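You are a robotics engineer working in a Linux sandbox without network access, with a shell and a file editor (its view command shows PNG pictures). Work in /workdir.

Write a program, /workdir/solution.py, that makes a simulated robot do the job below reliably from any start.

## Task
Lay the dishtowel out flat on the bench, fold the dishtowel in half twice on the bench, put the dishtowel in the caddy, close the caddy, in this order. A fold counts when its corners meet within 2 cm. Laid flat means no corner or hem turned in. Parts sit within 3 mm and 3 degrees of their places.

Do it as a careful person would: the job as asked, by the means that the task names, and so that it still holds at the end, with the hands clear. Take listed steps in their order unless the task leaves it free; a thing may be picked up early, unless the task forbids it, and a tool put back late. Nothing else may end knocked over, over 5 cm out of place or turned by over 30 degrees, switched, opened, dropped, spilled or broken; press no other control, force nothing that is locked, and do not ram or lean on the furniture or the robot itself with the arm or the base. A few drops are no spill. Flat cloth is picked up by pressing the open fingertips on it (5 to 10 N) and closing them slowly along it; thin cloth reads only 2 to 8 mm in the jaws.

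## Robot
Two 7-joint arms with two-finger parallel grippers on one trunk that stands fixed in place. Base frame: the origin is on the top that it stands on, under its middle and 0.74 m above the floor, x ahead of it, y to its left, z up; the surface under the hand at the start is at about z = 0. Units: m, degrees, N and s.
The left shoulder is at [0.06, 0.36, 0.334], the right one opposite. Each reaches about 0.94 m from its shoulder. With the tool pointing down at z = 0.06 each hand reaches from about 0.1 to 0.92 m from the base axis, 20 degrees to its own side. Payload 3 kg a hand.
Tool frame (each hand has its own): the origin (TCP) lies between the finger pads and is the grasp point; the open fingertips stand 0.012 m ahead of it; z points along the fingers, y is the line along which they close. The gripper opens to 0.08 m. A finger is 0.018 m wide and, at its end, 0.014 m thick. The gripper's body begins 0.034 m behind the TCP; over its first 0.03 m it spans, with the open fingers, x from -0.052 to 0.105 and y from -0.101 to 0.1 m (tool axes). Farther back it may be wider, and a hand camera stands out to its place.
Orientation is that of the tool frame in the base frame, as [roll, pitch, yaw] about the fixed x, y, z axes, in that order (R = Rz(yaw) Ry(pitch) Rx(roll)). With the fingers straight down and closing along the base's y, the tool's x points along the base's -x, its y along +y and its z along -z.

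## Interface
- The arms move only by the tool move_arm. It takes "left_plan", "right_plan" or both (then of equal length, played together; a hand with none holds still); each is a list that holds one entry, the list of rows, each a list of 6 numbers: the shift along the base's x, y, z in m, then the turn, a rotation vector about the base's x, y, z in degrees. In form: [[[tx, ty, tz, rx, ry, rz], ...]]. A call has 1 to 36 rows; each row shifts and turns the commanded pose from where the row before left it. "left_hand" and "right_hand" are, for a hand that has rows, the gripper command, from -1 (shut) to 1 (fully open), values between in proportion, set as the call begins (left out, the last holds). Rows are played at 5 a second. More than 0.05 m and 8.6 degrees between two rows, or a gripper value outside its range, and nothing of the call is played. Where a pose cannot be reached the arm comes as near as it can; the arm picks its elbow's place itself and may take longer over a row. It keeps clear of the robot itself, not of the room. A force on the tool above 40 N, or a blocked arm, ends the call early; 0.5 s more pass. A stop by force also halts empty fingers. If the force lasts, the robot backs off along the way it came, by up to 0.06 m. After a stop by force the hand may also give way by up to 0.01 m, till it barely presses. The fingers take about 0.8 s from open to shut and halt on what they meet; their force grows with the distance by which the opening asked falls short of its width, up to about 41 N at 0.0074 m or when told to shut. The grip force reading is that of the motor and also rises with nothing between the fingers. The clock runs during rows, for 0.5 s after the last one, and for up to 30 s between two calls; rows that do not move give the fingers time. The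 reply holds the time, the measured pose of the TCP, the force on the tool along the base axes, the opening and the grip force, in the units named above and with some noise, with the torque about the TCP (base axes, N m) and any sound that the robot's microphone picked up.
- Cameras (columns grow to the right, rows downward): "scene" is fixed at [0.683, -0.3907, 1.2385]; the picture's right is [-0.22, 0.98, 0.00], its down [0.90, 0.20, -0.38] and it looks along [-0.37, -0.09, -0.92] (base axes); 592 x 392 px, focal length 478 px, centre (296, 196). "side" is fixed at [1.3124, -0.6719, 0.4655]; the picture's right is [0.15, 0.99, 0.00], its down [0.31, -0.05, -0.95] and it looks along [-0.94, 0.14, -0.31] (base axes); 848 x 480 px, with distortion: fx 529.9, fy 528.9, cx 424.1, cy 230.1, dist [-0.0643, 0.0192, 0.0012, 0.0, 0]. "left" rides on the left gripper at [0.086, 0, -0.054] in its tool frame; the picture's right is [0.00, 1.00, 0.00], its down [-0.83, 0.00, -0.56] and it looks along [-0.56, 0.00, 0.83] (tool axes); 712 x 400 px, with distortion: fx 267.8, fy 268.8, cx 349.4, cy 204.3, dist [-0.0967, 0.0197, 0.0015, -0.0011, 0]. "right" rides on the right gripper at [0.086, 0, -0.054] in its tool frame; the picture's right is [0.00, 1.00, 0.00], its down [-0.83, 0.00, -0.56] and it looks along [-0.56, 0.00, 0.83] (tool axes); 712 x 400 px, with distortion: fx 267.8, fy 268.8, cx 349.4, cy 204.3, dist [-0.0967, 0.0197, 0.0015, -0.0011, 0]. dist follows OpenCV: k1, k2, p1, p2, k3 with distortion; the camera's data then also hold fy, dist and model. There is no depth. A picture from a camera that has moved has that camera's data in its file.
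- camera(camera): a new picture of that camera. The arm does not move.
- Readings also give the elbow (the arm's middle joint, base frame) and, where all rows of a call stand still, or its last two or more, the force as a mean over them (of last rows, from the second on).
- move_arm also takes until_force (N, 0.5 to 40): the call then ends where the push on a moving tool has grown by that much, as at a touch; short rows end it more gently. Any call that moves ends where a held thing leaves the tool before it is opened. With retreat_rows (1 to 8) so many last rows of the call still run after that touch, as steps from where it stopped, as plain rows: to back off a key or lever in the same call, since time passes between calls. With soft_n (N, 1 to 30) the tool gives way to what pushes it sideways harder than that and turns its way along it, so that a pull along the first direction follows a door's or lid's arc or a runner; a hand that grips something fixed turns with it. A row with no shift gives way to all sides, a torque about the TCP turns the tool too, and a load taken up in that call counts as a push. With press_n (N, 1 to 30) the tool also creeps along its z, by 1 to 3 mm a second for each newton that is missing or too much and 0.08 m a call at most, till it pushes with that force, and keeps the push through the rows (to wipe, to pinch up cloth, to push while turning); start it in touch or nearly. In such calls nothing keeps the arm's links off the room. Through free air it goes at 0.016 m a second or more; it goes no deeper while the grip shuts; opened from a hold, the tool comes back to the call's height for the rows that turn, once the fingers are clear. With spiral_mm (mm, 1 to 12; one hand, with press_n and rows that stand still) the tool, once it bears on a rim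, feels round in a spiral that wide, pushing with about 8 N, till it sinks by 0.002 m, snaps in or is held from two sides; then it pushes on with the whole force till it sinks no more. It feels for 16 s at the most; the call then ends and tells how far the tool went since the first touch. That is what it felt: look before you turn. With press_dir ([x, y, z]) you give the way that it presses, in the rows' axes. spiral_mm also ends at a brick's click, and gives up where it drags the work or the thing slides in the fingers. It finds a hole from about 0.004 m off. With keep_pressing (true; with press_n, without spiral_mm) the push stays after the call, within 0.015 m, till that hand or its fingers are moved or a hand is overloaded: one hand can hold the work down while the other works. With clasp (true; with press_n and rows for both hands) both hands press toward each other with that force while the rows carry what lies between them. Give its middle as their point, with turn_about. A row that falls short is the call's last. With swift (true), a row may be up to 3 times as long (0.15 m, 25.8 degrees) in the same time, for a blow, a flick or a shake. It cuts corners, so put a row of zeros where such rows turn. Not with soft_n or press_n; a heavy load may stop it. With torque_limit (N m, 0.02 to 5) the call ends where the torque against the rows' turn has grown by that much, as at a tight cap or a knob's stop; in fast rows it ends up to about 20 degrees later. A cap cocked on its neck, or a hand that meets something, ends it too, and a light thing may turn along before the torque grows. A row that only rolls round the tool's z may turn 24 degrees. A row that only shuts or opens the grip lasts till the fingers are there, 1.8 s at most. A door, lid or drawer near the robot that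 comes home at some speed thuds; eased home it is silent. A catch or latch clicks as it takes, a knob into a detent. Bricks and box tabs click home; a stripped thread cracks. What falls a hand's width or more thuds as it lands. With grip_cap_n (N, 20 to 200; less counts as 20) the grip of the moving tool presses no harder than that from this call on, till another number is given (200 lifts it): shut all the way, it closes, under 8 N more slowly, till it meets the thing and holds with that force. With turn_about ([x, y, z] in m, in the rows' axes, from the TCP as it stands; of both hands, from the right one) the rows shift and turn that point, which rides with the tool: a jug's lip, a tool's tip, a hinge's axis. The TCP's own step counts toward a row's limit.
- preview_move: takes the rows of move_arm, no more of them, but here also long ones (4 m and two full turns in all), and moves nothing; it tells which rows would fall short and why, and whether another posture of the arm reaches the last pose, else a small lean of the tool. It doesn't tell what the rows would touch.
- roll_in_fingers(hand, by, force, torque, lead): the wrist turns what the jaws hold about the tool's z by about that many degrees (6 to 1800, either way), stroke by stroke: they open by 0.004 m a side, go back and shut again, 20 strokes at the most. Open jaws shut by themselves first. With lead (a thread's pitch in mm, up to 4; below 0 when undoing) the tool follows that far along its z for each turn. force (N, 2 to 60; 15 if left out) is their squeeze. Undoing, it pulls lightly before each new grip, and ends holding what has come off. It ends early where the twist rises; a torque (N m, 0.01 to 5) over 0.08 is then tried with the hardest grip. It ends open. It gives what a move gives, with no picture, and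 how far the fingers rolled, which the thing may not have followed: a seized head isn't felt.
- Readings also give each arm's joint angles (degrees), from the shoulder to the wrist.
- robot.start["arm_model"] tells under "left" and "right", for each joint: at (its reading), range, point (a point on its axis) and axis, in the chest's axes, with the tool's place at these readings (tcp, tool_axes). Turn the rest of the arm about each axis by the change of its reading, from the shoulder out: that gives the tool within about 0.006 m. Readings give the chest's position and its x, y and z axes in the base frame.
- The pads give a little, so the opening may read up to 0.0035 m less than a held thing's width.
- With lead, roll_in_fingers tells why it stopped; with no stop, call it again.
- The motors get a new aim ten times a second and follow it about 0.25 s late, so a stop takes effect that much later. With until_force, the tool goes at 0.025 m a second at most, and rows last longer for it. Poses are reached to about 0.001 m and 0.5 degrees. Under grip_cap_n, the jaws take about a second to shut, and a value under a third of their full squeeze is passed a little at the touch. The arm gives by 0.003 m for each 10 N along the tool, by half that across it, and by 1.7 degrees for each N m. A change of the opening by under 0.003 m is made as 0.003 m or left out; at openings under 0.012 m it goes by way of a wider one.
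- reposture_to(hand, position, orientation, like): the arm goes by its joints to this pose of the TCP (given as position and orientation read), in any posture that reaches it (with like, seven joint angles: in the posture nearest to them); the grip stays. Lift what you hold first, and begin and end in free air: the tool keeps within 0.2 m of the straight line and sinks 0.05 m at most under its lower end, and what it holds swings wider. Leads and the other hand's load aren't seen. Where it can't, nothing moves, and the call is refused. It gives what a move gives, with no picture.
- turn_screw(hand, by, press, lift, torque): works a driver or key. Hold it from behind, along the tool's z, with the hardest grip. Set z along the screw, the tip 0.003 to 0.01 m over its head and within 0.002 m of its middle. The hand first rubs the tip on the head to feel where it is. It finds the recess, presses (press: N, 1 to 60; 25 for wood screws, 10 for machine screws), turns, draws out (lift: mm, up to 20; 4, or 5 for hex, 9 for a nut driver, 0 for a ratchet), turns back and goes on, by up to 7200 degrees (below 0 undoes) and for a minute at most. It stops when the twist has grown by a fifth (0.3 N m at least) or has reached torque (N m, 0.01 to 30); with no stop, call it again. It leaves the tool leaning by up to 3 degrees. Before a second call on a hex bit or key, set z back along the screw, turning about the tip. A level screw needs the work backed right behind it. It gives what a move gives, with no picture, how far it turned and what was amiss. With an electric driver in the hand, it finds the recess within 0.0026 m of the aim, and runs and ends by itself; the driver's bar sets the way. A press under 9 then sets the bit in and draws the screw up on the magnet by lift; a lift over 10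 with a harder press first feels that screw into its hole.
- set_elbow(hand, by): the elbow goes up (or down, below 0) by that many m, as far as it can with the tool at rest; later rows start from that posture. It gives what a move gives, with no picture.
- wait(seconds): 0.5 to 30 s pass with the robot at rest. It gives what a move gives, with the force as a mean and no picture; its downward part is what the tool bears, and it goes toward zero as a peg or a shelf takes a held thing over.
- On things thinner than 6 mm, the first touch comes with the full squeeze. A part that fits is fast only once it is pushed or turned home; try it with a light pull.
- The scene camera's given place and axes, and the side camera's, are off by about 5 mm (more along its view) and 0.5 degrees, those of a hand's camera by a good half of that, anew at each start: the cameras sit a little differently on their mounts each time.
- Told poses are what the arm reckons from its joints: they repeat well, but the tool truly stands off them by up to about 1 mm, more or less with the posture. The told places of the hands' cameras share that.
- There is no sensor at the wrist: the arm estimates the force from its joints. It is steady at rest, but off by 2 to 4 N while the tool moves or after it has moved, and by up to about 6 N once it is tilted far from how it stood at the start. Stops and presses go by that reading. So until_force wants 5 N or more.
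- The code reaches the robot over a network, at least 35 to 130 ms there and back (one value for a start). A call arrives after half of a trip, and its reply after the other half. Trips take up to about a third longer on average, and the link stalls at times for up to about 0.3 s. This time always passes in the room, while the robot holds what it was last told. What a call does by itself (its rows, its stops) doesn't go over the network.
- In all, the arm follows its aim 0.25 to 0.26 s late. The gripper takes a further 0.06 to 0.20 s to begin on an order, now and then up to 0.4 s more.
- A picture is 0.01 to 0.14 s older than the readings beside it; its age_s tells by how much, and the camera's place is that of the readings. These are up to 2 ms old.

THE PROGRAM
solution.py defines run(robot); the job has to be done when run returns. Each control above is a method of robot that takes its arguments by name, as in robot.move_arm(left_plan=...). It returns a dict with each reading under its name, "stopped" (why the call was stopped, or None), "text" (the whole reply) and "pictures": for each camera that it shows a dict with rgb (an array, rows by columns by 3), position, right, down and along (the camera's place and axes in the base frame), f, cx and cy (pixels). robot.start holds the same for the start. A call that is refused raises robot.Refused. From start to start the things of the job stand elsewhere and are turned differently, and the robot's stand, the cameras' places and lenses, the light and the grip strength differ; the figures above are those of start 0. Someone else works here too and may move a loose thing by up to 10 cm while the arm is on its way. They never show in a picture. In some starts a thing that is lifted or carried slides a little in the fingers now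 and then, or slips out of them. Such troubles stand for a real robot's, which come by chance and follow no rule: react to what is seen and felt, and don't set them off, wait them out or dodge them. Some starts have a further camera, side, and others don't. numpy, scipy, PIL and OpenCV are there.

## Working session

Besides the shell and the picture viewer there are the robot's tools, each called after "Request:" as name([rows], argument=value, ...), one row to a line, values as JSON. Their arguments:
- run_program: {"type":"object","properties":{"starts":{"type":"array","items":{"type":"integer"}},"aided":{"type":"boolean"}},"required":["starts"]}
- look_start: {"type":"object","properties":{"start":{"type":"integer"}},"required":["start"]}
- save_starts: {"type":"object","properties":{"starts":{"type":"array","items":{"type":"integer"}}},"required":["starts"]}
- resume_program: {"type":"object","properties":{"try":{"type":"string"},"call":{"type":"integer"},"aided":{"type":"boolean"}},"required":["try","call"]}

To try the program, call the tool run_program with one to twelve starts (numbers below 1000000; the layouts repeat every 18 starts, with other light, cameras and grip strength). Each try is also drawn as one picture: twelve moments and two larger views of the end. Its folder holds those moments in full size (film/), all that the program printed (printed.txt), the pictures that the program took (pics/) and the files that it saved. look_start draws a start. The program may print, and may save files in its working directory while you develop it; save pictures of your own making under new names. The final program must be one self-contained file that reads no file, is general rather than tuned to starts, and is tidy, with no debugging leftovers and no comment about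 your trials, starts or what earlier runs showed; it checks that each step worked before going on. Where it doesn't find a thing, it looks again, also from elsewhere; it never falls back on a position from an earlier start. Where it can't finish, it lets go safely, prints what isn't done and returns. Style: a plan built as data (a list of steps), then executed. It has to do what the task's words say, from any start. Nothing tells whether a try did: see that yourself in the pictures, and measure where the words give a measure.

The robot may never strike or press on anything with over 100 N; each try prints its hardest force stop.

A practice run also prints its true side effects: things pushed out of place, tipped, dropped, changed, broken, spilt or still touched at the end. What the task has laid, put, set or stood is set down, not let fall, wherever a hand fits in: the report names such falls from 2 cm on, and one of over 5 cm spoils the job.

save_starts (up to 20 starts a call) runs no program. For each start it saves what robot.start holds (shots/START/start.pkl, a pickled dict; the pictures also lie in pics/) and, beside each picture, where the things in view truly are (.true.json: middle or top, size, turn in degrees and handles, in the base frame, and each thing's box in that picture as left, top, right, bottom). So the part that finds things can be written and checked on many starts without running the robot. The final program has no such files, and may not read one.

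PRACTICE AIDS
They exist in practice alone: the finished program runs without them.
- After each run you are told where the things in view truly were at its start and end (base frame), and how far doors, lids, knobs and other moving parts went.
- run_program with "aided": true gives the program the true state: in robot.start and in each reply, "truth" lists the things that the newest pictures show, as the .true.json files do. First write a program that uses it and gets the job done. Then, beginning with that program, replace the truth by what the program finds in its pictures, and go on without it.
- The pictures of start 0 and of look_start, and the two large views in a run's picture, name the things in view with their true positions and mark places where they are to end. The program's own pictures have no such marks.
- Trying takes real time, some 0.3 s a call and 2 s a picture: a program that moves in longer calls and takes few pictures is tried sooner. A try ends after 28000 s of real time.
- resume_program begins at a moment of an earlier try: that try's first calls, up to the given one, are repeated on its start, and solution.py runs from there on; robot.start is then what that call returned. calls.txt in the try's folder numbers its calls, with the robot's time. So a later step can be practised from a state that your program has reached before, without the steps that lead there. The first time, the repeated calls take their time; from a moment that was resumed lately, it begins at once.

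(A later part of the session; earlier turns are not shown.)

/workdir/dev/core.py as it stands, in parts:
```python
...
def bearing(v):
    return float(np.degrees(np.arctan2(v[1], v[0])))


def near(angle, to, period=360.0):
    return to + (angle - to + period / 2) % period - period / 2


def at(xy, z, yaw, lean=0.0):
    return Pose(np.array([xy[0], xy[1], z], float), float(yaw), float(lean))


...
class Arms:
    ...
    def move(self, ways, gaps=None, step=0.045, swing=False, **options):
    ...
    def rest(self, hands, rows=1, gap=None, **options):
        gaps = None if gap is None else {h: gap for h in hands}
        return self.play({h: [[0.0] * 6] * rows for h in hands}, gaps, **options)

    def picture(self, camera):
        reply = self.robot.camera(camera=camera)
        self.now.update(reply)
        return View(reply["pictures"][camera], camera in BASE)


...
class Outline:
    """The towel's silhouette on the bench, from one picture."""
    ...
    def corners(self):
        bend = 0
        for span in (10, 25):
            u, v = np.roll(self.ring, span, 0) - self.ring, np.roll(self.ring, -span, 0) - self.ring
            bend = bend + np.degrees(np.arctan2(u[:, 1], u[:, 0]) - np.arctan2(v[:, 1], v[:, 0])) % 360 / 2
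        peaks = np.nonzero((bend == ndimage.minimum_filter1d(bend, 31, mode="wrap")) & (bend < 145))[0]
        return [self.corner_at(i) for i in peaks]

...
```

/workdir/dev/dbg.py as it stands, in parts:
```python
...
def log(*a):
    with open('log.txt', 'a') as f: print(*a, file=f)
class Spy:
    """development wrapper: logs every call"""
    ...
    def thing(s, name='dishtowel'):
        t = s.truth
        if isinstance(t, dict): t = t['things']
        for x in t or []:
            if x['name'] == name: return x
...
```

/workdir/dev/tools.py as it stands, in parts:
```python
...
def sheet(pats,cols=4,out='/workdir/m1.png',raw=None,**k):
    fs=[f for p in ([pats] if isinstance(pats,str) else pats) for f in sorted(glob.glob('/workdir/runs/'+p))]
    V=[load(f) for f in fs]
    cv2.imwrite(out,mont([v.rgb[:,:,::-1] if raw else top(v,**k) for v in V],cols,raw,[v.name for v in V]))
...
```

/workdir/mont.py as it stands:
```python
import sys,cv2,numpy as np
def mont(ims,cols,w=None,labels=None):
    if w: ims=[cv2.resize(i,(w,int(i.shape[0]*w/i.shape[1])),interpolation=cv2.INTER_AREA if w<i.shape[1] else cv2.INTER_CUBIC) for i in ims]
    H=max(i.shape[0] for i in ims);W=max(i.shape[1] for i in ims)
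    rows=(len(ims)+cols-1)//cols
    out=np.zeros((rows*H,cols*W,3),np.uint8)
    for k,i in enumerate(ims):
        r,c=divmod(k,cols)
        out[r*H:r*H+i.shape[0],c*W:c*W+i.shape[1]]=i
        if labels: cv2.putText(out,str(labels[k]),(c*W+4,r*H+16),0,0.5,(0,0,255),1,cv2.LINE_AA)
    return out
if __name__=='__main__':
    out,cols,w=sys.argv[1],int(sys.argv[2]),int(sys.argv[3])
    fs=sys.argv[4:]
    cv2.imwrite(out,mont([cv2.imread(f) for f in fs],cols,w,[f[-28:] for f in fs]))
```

View /workdir/m1.png

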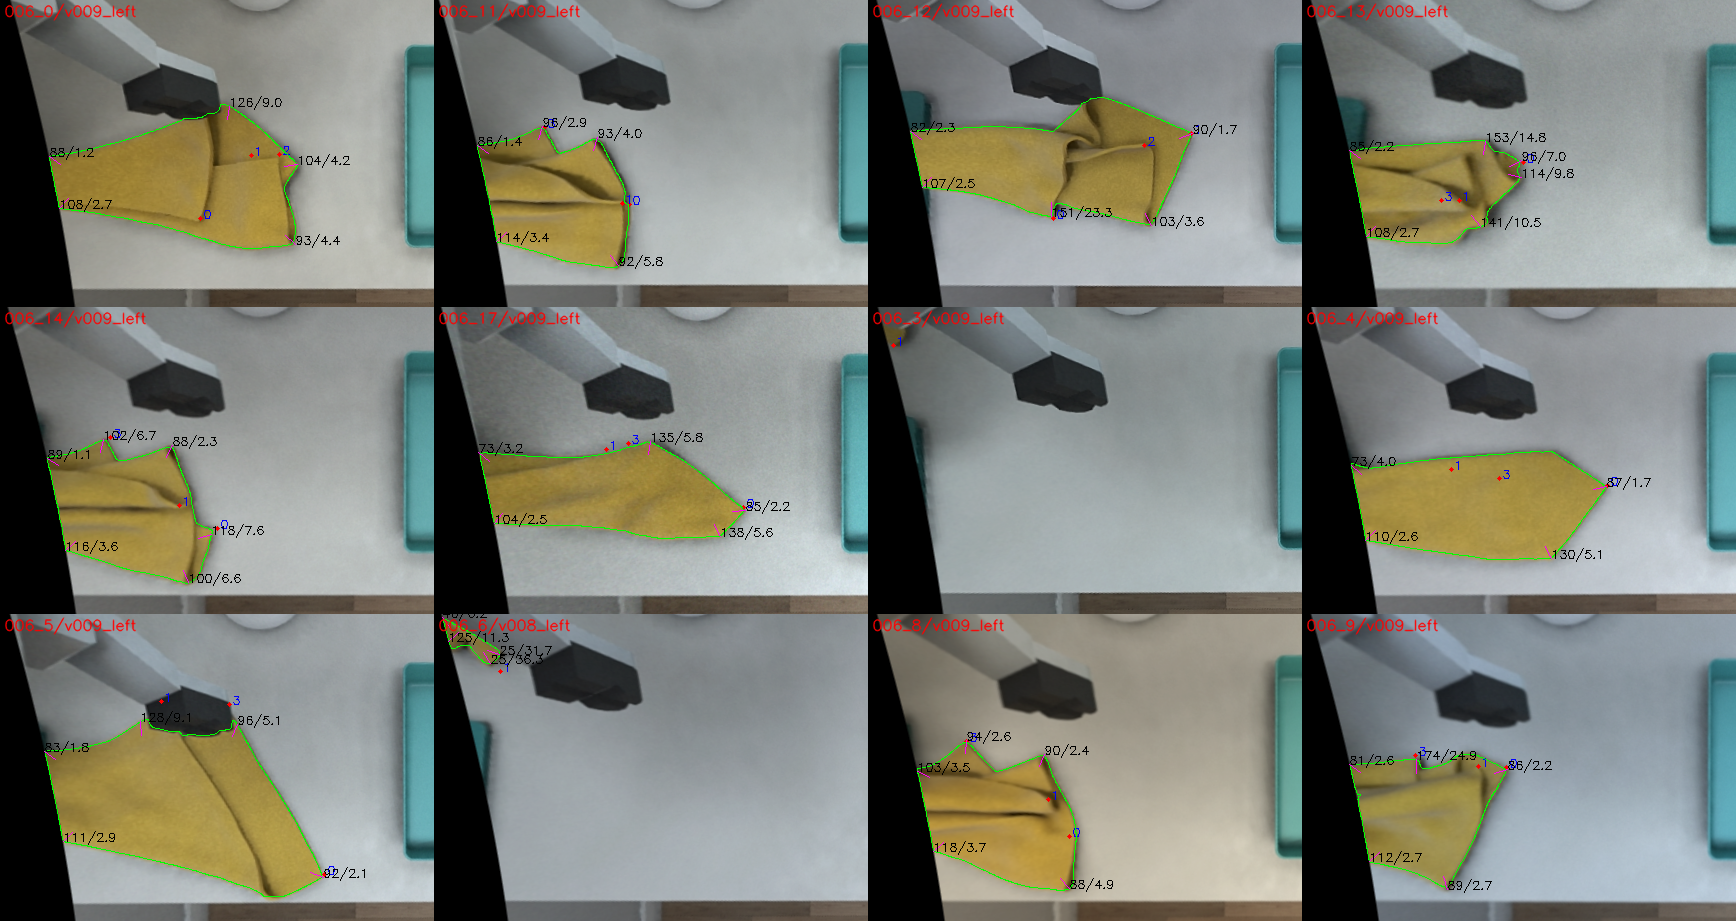

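View /workdir/m2.png

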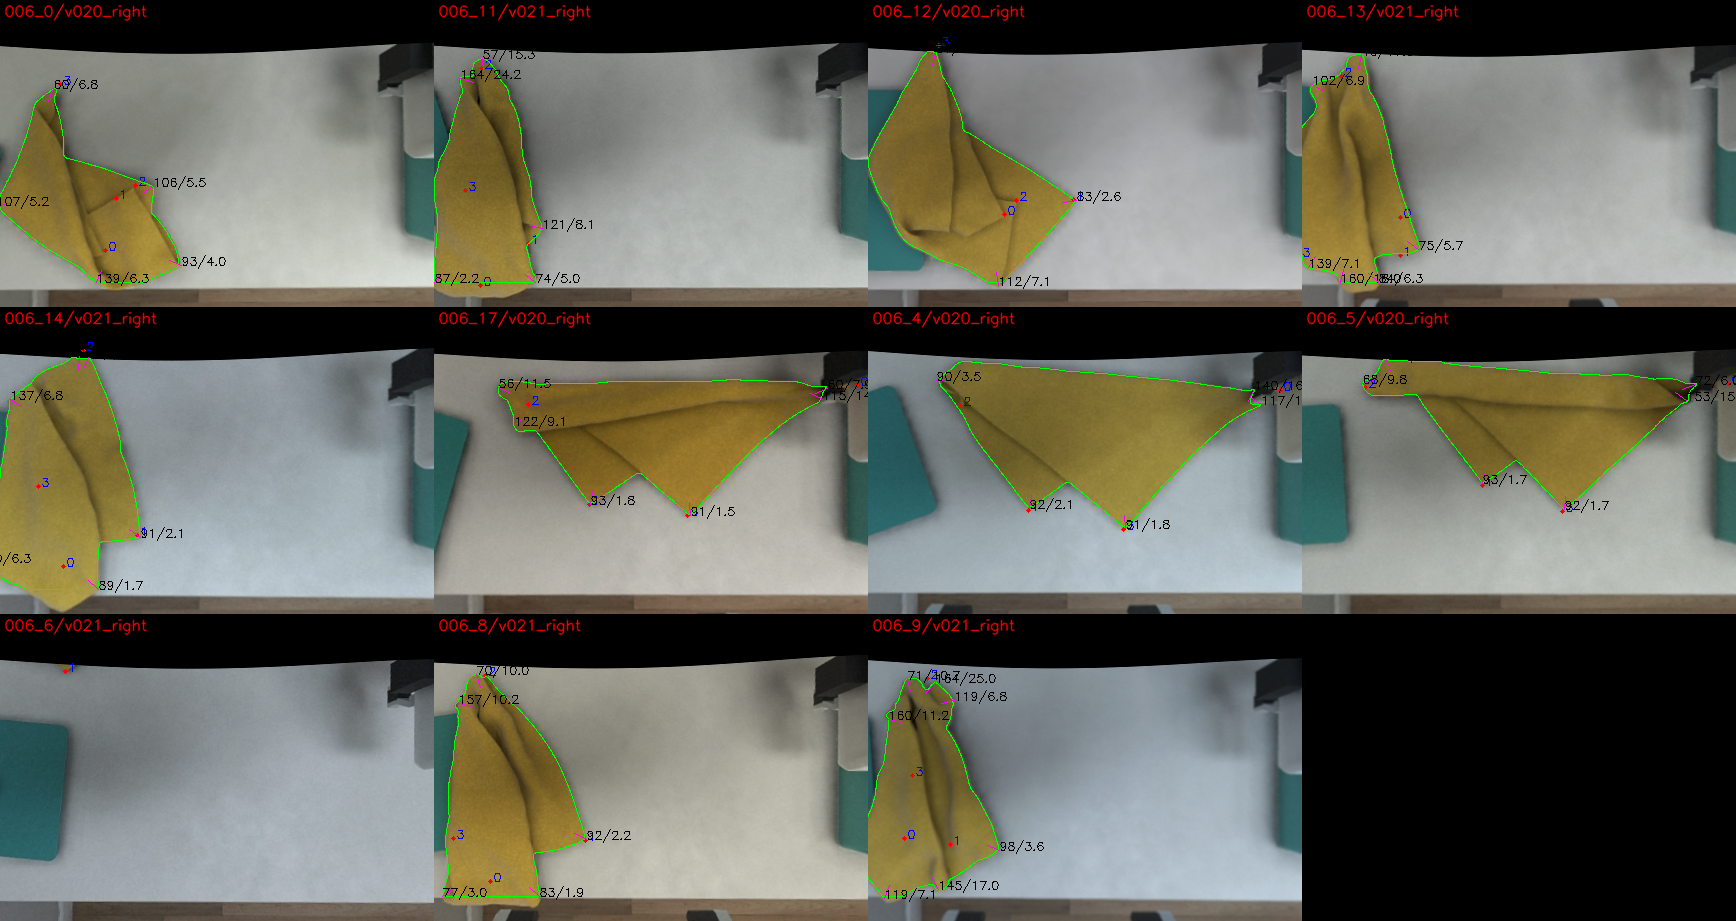

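```bash
cd /workdir; cat > dev/e2.py <<'E'
def lifted(q, z): return q._replace(p=np.array([q.p[0], q.p[1], z]))
def run(robot):
    s = Spy(robot); a = Arms(s); a.yaw['left'] = -90
    log(robot.preview_move(left_plan=[[[0.3,-0.2,0,0,0,0]]])['text'])
    for depth, gap, turn, f in [(0.04, .05, 0, 8), (0.055, .065, 0, 8), (0.045, .06, 90, 8), (0.02, .06, 90, 8)]:
        a.move({'right': at([.46, -.44], .25, 0, -22)})
        o = Outline(a.picture('right'))
        c = np.array(s.thing()['own_corners'][3][:2])
        k = min(o.corners(), key=lambda k: np.linalg.norm(k.tip - c))
        p = k.tip + depth * k.inward; yaw = near(bearing(k.inward), 0, 180) + turn
        log('TEST', depth, gap, turn, f, k.tip, c)
        a.move({'right': [at(p, .08, yaw), at(p, .024, yaw)]}, {'right': gap})
        a.move({'right': at(p, .008, yaw)}, step=0.005, until_force=5)
        a.picture('right')
        a.rest(['right'], 1, gap=0.025, press_n=f)
        a.picture('right')
        a.rest(['right'], 1, gap=0, press_n=f)
        log(a.now['text'][-300:])
        a.picture('right')
        a.move({'right': at(p, .12, yaw)})
        a.picture('right')
        a.move({'right': at(p, .018, yaw)})
        a.rest(['right'], 1, gap=gap)
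        a.move({'right': at(p, .08, yaw)})
E
cat dev/core.py dev/dbg.py dev/e2.py > solution.py
```

```text
(no output)
```

Request:
resume_program(try="runs/006_start4", call=20, aided=true)

```text
start 4: the program ran to its end; ended at 124 s after 57 calls; force stops 0; side effects: hand towel is still touched; picture: runs/007_start4/film.png
truly, at the start (base frame, m): dishtowel middle [0.073, -0.829, 0.018], its own corners [[0.091, -0.906, 0.003], [0.182, -0.76, 0.003], [-0.011, -0.741, 0.003], [-0.015, -0.953, 0.003]], 31% lying open; bench top [0.152, -0.335, 0.0], turned 90.0 degrees; towel box top [0.342, -0.04, 0.004], turned 90.0 degrees; caddy lid middle [0.376, -0.8, 0.018], turned 20.0 degrees; caddy middle [0.342, -0.04, 0.028], turned 90.0 degrees
truly, at the end (base frame, m): dishtowel middle [0.348, -0.389, 0.007], its own corners [[0.257, -0.161, 0.031], [0.437, -0.499, 0.003], [0.361, -0.615, 0.003], [0.505, -0.244, 0.016]], 65% lying open; bench top [0.152, -0.335, 0.0], turned 90.0 degrees; towel box top [0.342, -0.04, 0.004], turned 90.0 degrees; caddy lid middle [0.376, -0.8, 0.018], turned 20.0 degrees; caddy middle [0.342, -0.04, 0.028], turned 90.0 degrees
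```

```bash
cd /workdir; d=$(ls -d runs/007*); grep -v "^left\|^right\|^chest\|STOP" $d/log.txt | cut -c1-150; cd dev; python3 -c "
from tools import *
sheet('007*/v*.png',cols=5,raw=400)"
```

```text
[1 t=46.8 rt=225] R[0.46, -0.44, 0.25] F-1.4 g59.8/0  
[2 t=46.8 rt=226] pic right [[0.256, -0.159, 0.033], [0.425, -0.51, 0.003], [0.273, -0.606, 0.019], [0.454, -0.366, 0.003]] 0.55 0.046
TEST 0.04 0.05 0 8 [ 0.45198366 -0.36364537] [ 0.454 -0.366]
[3 t=49.1 rt=239] R[0.412, -0.367, 0.024] F1.0 g49.8/0 right_hand=0.25 
[5 t=50.5 rt=250] pic right [[0.256, -0.159, 0.033], [0.425, -0.51, 0.003], [0.273, -0.606, 0.019], [0.455, -0.366, 0.003]] 0.55 0.046
[6 t=52.3 rt=258] R[0.413, -0.366, 0.016] F7.8 g24.8/1 right_hand=-0.38 press_n=8 
[7 t=52.3 rt=260] pic right [[0.259, -0.158, 0.034], [0.425, -0.509, 0.003], [0.274, -0.606, 0.019], [0.456, -0.366, 0.003]] 0.55 0.046
[8 t=58.0 rt=279] R[0.413, -0.366, 0.016] F7.7 g6.6/5 right_hand=-1.00 press_n=8 
finger_force: 5.0
[9 t=58.0 rt=281] pic right [[0.265, -0.161, 0.037], [0.425, -0.508, 0.003], [0.274, -0.606, 0.019], [0.456, -0.363, 0.003]] 0.54 0.046
[10 t=59.4 rt=287] R[0.411, -0.366, 0.117] F-0.8 g2.8/26  
[11 t=59.4 rt=288] pic right [[0.261, -0.16, 0.037], [0.425, -0.508, 0.003], [0.276, -0.602, 0.009], [0.451, -0.357, 0.092]] 0.52 0.105
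[12 t=60.6 rt=294] R[0.413, -0.368, 0.02] F3.3 g2.8/26  
[13 t=61.8 rt=298] R[0.413, -0.367, 0.019] F1.2 g49.4/0 right_hand=0.25 
[14 t=62.8 rt=303] R[0.412, -0.366, 0.079] F0.1 g49.6/0  
[15 t=64.3 rt=311] R[0.46, -0.44, 0.25] F-1.3 g49.6/0  
[16 t=64.3 rt=313] pic right [[0.257, -0.16, 0.034], [0.425, -0.508, 0.003], [0.275, -0.602, 0.01], [0.47, -0.341, 0.003]] 0.57 0.046
TEST 0.055 0.065 0 8 [ 0.46741028 -0.33988518] [ 0.47  -0.341]
[17 t=66.6 rt=325] R[0.414, -0.351, 0.024] F0.3 g64.6/0 right_hand=0.62 
[19 t=67.9 rt=334] pic right [[0.257, -0.16, 0.034], [0.425, -0.508, 0.003], [0.275, -0.602, 0.01], [0.47, -0.341, 0.003]] 0.57 0.046
[20 t=69.8 rt=342] R[0.414, -0.35, 0.016] F9.4 g25.6/1 right_hand=-0.38 press_n=8 
[21 t=69.8 rt=343] pic right [[0.261, -0.159, 0.035], [0.426, -0.506, 0.003], [0.275, -0.601, 0.009], [0.459, -0.332, 0.023]] 0.55 0.046
[22 t=75.4 rt=363] R[0.414, -0.35, 0.016] F7.8 g8.6/4 right_hand=-1.00 press_n=8 
ger_force: 4.2
[23 t=75.4 rt=365] pic right [[0.263, -0.163, 0.03], [0.426, -0.506, 0.003], [0.281, -0.613, 0.009], [0.458, -0.331, 0.024]] 0.54 0.046
[24 t=78.1 rt=377] R[0.413, -0.35, 0.117] F-2.7 g8.4/4  
[25 t=78.1 rt=378] pic right [[0.263, -0.162, 0.034], [0.426, -0.506, 0.003], [0.282, -0.612, 0.009], [0.459, -0.331, 0.113]] 0.52 0.12
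[26 t=79.9 rt=385] R[0.414, -0.351, 0.02] F7.0 g4.8/24  
[27 t=81.9 rt=393] R[0.413, -0.351, 0.02] F0.4 g64.4/0 right_hand=0.62 
[28 t=82.9 rt=397] R[0.415, -0.353, 0.079] F-0.3 g64.4/0  
[29 t=84.5 rt=405] R[0.459, -0.439, 0.251] F-1.9 g64.4/0  
[30 t=84.5 rt=406] pic right [[0.258, -0.161, 0.03], [0.426, -0.506, 0.003], [0.282, -0.612, 0.009], [0.486, -0.31, 0.003]] 0.59 0.046
TEST 0.045 0.06 90 8 [ 0.48383354 -0.30722073] [ 0.486 -0.31 ]
[31 t=88.5 rt=424] R[0.441, -0.32, 0.023] F-0.2 g60.4/0 right_hand=0.50 
[33 t=89.9 rt=434] pic right [[0.258, -0.161, 0.03], [0.426, -0.506, 0.003], [0.282, -0.612, 0.009], [0.485, -0.309, 0.002]] 0.59 0.046
[34 t=91.3 rt=440] R[0.441, -0.321, 0.016] F8.6 g23.6/1 right_hand=-0.38 press_n=8 
[35 t=91.3 rt=442] pic right [[0.258, -0.161, 0.03], [0.429, -0.507, 0.003], [0.282, -0.611, 0.009], [0.469, -0.314, 0.001]] 0.59 0.046
[36 t=97.0 rt=462] R[0.441, -0.321, 0.016] F7.7 g6.4/10 right_hand=-1.00 press_n=8 
_force: 9.6
[37 t=97.0 rt=464] pic right [[0.258, -0.161, 0.03], [0.432, -0.506, 0.003], [0.28, -0.616, 0.003], [0.461, -0.316, 0.002]] 0.57 0.046
[38 t=98.2 rt=469] R[0.44, -0.32, 0.117] F-3.1 g6.2/9  
[39 t=98.2 rt=470] pic right [[0.259, -0.163, 0.03], [0.432, -0.506, 0.003], [0.314, -0.618, 0.003], [0.452, -0.318, 0.085]] 0.55 0.123
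[40 t=99.5 rt=475] R[0.442, -0.321, 0.019] F5.2 g6.2/9  
[41 t=101.7 rt=485] R[0.442, -0.321, 0.02] F1.6 g60.0/0 right_hand=0.50 
[42 t=102.6 rt=490] R[0.441, -0.321, 0.078] F-0.5 g60.0/0  
[43 t=106.1 rt=507] R[0.461, -0.44, 0.251] F-1.6 g60.0/0  
[44 t=106.1 rt=509] pic right [[0.257, -0.161, 0.03], [0.432, -0.506, 0.003], [0.314, -0.618, 0.003], [0.497, -0.281, 0.013]] 0.61 0.046
TEST 0.02 0.06 90 8 [ 0.49745246 -0.27595895] [ 0.497 -0.281]
[45 t=110.3 rt=530] R[0.479, -0.284, 0.023] F0.8 g60.0/0 right_hand=0.50 
[47 t=111.6 rt=538] pic right [[0.258, -0.161, 0.03], [0.432, -0.506, 0.003], [0.314, -0.618, 0.003], [0.497, -0.281, 0.013]] 0.61 0.046
[48 t=113.3 rt=543] R[0.478, -0.284, 0.016] F6.1 g25.4/1 right_hand=-0.38 press_n=8 
[49 t=113.3 rt=545] pic right [[0.258, -0.161, 0.03], [0.432, -0.506, 0.003], [0.314, -0.618, 0.003], [0.488, -0.283, 0.015]] 0.62 0.046
[50 t=118.9 rt=565] R[0.478, -0.284, 0.016] F8.1 g8.2/9 right_hand=-1.00 press_n=8 
_force: 9.3
[51 t=118.9 rt=567] pic right [[0.258, -0.161, 0.03], [0.435, -0.501, 0.003], [0.321, -0.619, 0.003], [0.478, -0.286, 0.017]] 0.62 0.046
[52 t=120.2 rt=572] R[0.479, -0.284, 0.117] F-1.5 g7.8/9  
[53 t=120.2 rt=573] pic right [[0.258, -0.162, 0.028], [0.437, -0.5, 0.003], [0.358, -0.615, 0.003], [0.479, -0.286, 0.119]] 0.61 0.119
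[54 t=121.4 rt=579] R[0.48, -0.283, 0.02] F2.9 g5.6/3  
[55 t=122.8 rt=586] R[0.48, -0.283, 0.02] F1.5 g59.6/0 right_hand=0.50 
[56 t=123.8 rt=590] R[0.479, -0.284, 0.079] F-0.5 g59.6/0  
```

View /workdir/m1.png

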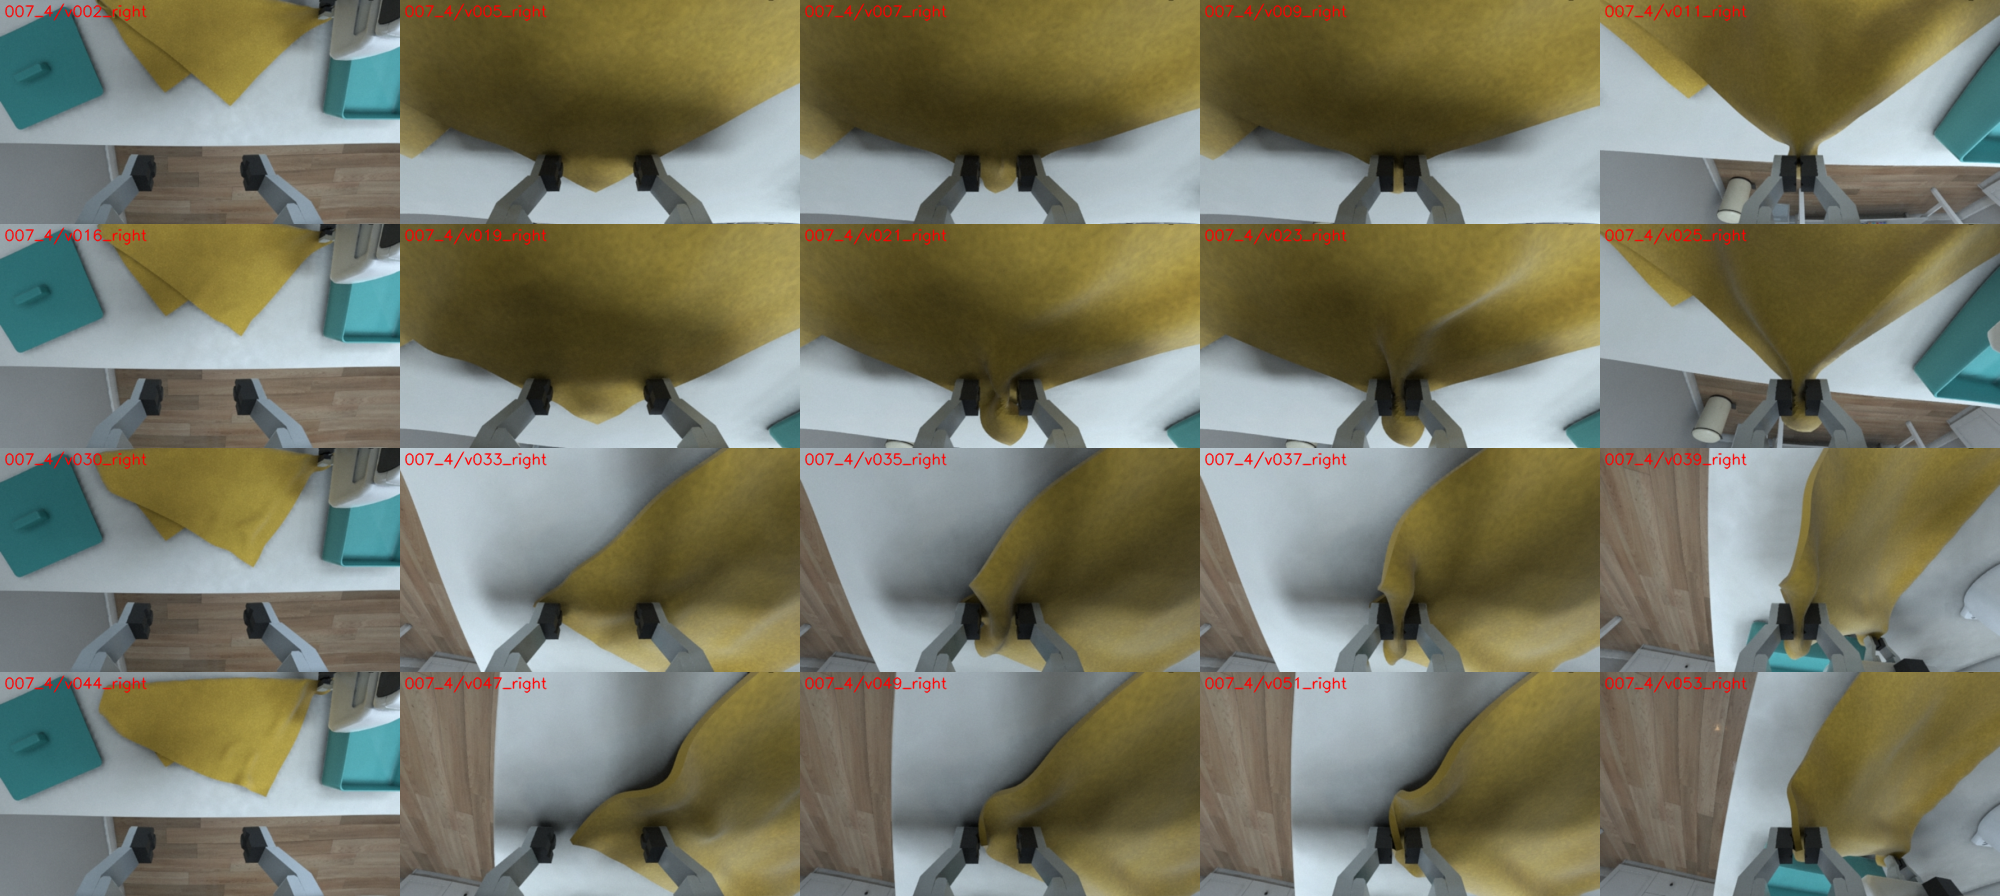

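```bash
cd /workdir; ls; ls runs; cat dev/core.py
```

```text
dev
m1.png
m2.png
m3.png
mont.py
pics
runs
shots
solution.py
start0
002_start0
003_start0
004_start0
004_start1
004_start5
005_start0
005_start11
005_start13
005_start2
005_start3
005_start6
005_start7
005_start9
006_start0
006_start11
006_start12
006_start13
006_start14
006_start17
006_start3
006_start4
006_start5
006_start6
006_start8
006_start9
007_start4
from collections import namedtuple

import cv2
import numpy as np
from scipy import ndimage, optimize
from scipy.spatial.transform import Rotation

Pose = namedtuple("Pose", "p yaw lean", defaults=(0.0,))
BASE = {"left": np.array([0.06, 0.36]), "right": np.array([0.06, -0.36])}
CLOTH = 0.004


class Trouble(Exception):
    pass


def unit(v):
    v = np.asarray(v, float)
    return v / max(np.linalg.norm(v), 1e-9)


def heading(degrees):
    return np.array([np.cos(np.radians(degrees)), np.sin(np.radians(degrees))])


def bearing(v):
    return float(np.degrees(np.arctan2(v[1], v[0])))


def near(angle, to, period=360.0):
    return to + (angle - to + period / 2) % period - period / 2


def at(xy, z, yaw, lean=0.0):
    return Pose(np.array([xy[0], xy[1], z], float), float(yaw), float(lean))


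def axes(pose):
    turn = Rotation.from_euler("yz", [-pose.lean, pose.yaw], degrees=True)
    return turn.as_matrix() @ np.diag([-1.0, 1.0, -1.0])


def blend(a, b, t, around=None):
    p = a.p + t * (b.p - a.p)
    if around is not None:
        u, v = a.p[:2] - around, b.p[:2] - around
        radius = (1 - t) * np.linalg.norm(u) + t * np.linalg.norm(v)
        p[:2] = around + radius * heading((1 - t) * bearing(u) + t * bearing(v))
    return Pose(p, a.yaw + t * (b.yaw - a.yaw), a.lean + t * (b.lean - a.lean))


class Arms:
    def __init__(self, robot):
        self.robot = robot
        self.now = dict(robot.start)
        self.yaw = {"left": 0.0, "right": 0.0}

    def position(self, hand):
        return np.array(self.now[hand + "_position"], float)

    def rotation(self, hand):
        return Rotation.from_euler("xyz", self.now[hand + "_orientation"], degrees=True).as_matrix()

    def gap(self, hand):
        return self.now[hand + "_finger_gap"]

    def pose(self, hand):
        r = self.rotation(hand)
        self.yaw[hand] = yaw = near(bearing(r[:2, 1]) - 90, self.yaw[hand])
        lean = np.degrees(np.arctan2(r[:2, 2] @ heading(yaw), -r[2, 2]))
        return Pose(self.position(hand), yaw, float(lean))

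    def play(self, rows, gaps=None, **options):
        count = len(next(iter(rows.values())))
        for first in range(0, count, 36):
            call = {h + "_plan": [r[first:first + 36]] for h, r in rows.items()}
            for hand, gap in (gaps or {}).items():
                call[hand + "_hand"] = float(np.clip(gap / 0.04 - 1, -1, 1))
            self.now.update(self.robot.move_arm(**call, **options))
            if self.now["stopped"]:
                break
        return self.now["stopped"]

    def move(self, ways, gaps=None, step=0.045, swing=False, **options):
        ways = {h: [w] if isinstance(w, Pose) else list(w) for h, w in ways.items()}
        last = {h: self.pose(h) for h in ways}
        trails = {h: [] for h in ways}
        for leg in range(len(next(iter(ways.values())))):
            count = 1
            for hand, way in ways.items():
                a, b = last[hand], way[leg]
                line = [blend(a, b, t, BASE[hand] if swing else None).p for t in np.linspace(0, 1, 9)]
                length = 8 * np.linalg.norm(np.diff(line, axis=0), axis=1).max()
                turn = np.hypot(b.yaw - a.yaw, b.lean - a.lean)
                count = max(count, int(np.ceil(max(length / step, turn / 8.0))))
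            for hand, way in ways.items():
                trails[hand] += [blend(last[hand], way[leg], (i + 1) / count, BASE[hand] if swing else None)
                                 for i in range(count)]
                last[hand] = way[leg]
        rows = {}
        for hand, trail in trails.items():
            p, r, rows[hand] = self.position(hand), self.rotation(hand), []
            for pose in trail:
                turn = Rotation.from_matrix(axes(pose) @ r.T).as_rotvec(degrees=True)
                turn *= min(1.0, 8.5 / max(np.linalg.norm(turn), 1e-9))
                rows[hand].append([*map(float, pose.p - p), *map(float, turn)])
                p, r = pose.p, Rotation.from_rotvec(turn, degrees=True).as_matrix() @ r
        stopped = self.play(rows, gaps, **options)
        for hand, trail in trails.items():
            here = self.position(hand)
            self.yaw[hand] = (min(trail, key=lambda q: np.linalg.norm(q.p - here)) if stopped else trail[-1]).yaw
        return stopped

    def rest(self, hands, rows=1, gap=None, **options):
        gaps = None if gap is None else {h: gap for h in hands}
        return self.play({h: [[0.0] * 6] * rows for h in hands}, gaps, **options)

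    def picture(self, camera):
        reply = self.robot.camera(camera=camera)
        self.now.update(reply)
        return View(reply["pictures"][camera], camera in BASE)


class View:
    def __init__(self, picture, on_hand=False):
        self.rgb = np.ascontiguousarray(picture["rgb"])
        self.origin = np.array(picture["position"], float)
        self.axes = np.array([picture["right"], picture["down"], picture["along"]], float)
        self.matrix = np.array([[picture["f"], 0, picture["cx"]],
                                [0, picture.get("fy", picture["f"]), picture["cy"]], [0, 0, 1]], float)
        self.dist = np.array(picture.get("dist", [0] * 5), float)
        self.on_hand = on_hand

    def project(self, points):
        q = (np.asarray(points, float) - self.origin) @ self.axes.T
        depth = np.maximum(q[..., 2], 1e-6)
        x, y = q[..., 0] / depth, q[..., 1] / depth
        k1, k2, p1, p2, k3 = self.dist
        r = np.minimum(x * x + y * y, 5.0)
        s = 1 + r * (k1 + r * (k2 + r * k3))
        u = x * s + 2 * p1 * x * y + p2 * (r + 2 * x * x)
        v = y * s + p1 * (r + 2 * y * y) + 2 * p2 * x * y
        return np.stack([u, v], -1) * self.matrix.diagonal()[:2] + self.matrix[:2, 2] - 0.5

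    def rays(self, pixels):
        flat = np.asarray(pixels, float).reshape(-1, 1, 2) + 0.5
        flat = cv2.undistortPointsIter(flat, self.matrix, self.dist, None, None, (3, 30, 1e-9)).reshape(-1, 2)
        return np.c_[flat, np.ones(len(flat))] @ self.axes

    def on_level(self, pixels, z):
        d = self.rays(pixels)
        return (self.origin + d * ((z - self.origin[2]) / np.minimum(d[:, 2], -1e-3))[:, None])[:, :2]

    def yellow(self):
        r, g, b = np.moveaxis(cv2.GaussianBlur(self.rgb.astype(np.float32), (0, 0), 0.8), -1, 0)
        share = (np.minimum(r, g) - b) / (np.maximum(r, g) + 8)
        return share

    def topview(self, x0, x1, y0, y1, z=CLOTH, cell=0.001, image=None):
        x, y = np.meshgrid(np.arange(x0, x1, cell), np.arange(y0, y1, cell), indexing="ij")
        uv = self.project(np.stack([x, y, np.full_like(x, z)], -1)).astype(np.float32)
        return cv2.remap(self.rgb if image is None else image, uv[..., 0], uv[..., 1], cv2.INTER_LINEAR)


Corner = namedtuple("Corner", "tip inward angle blunt crooked")


class Outline:
    """The towel's silhouette on the bench, from one picture."""

    CELL = 0.001

    def __init__(self, view, box=(-0.24, 0.545, -1.09, 0.2)):
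        self.view, self.zero = view, np.array([box[0], box[2]])
        share = view.yellow()
        strong = share[share > 0.38]
        level = 0.55 * np.median(strong) if strong.size > 200 else 1.0
        top = view.topview(*box, image=share)
        labels, count = ndimage.label(top > level)
        self.area = 0.0
        if not count:
            return
        sizes = np.bincount(labels[top > max(level, 0.38)], minlength=count + 1)
        self.mask = ndimage.binary_fill_holes(labels == sizes.argmax())
        self.area = self.mask.sum() * self.CELL ** 2
        self.centre = self.zero + np.array(ndimage.center_of_mass(self.mask)) * self.CELL
        self.depth = ndimage.distance_transform_edt(self.mask) * self.CELL
        rings, _ = cv2.findContours(self.mask.astype(np.uint8), cv2.RETR_EXTERNAL, cv2.CHAIN_APPROX_NONE)
        ring = max(rings, key=len)[:, 0, ::-1].astype(float)
        ring = ndimage.gaussian_filter1d(ring, 1.0, axis=0, mode="wrap")
        if cv2.contourArea(ring.astype(np.float32), True) < 0:
            ring = ring[::-1]
        ring = np.r_[ring, ring[:1]]
        run = np.r_[0, np.cumsum(np.linalg.norm(np.diff(ring, axis=0), axis=1))]
        ring = np.stack([np.interp(np.arange(int(run[-1])), run, ring[:, i]) for i in (0, 1)], 1)
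        self.ring = self.zero + ring * self.CELL

    def inside(self, points):
        index = ((np.atleast_2d(points) - self.zero) / self.CELL).T
        return ndimage.map_coordinates(self.depth, index, order=1)

    def corner_at(self, i, reach=45):
        n, sides = len(self.ring), []
        for sign in (-1, 1):
            part = self.ring[(i + sign * np.arange(6, reach)) % n]
            middle = part.mean(0)
            way = np.linalg.svd(part - middle, full_matrices=False)[2][0]
            way *= np.sign(way @ (part[-1] - part[0]))
            sides.append((middle, way, np.abs((part - middle) @ [way[1], -way[0]]).max()))
        (m, u, off_u), (k, v, off_v) = sides
        angle = (bearing(u) - bearing(v)) % 360
        tip, blunt = self.ring[i], 0.02
        if 20 < angle < 160:
            crossing = m + u * np.linalg.solve(np.c_[u, -v], k - m)[0]
            blunt = np.linalg.norm(self.ring[(i + np.arange(-8, 9)) % n] - crossing, axis=1).min()
            tip = crossing if blunt < 0.005 else tip
        return Corner(tip, heading(bearing(v) + angle / 2), angle, blunt, max(off_u, off_v))

    def corners(self):
        bend = 0
        for span in (10, 25):
            u, v = np.roll(self.ring, span, 0) - self.ring, np.roll(self.ring, -span, 0) - self.ring
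            bend = bend + np.degrees(np.arctan2(u[:, 1], u[:, 0]) - np.arctan2(v[:, 1], v[:, 0])) % 360 / 2
        peaks = np.nonzero((bend == ndimage.minimum_filter1d(bend, 31, mode="wrap")) & (bend < 145))[0]
        return [self.corner_at(i) for i in peaks]

    def farthest(self, point):
        return self.corner_at(int(np.linalg.norm(self.ring - point[:2], axis=1).argmax()))

    def pinch_spot(self, corner, gap, least=0.04):
        """The spot nearest to the corner's tip at which both fingertips stand on cloth."""
        patch = self.zero + np.argwhere(self.mask) * self.CELL
        patch = patch[np.linalg.norm(patch - corner.tip, axis=1) < 0.065]
        inward = unit(patch.mean(0) - corner.tip)
        across = np.array([-inward[1], inward[0]]) * (gap / 2 + 0.007)
        for depth in np.arange(least, 0.08, 0.002):
            spot = corner.tip + depth * inward
            if self.inside([spot + across, spot - across]).min() > 0.005:
                break
        return spot, inward


def flaw(corner):
    return abs(corner.angle - 90) / 10 + corner.blunt / 0.002 + corner.crooked / 0.001
```

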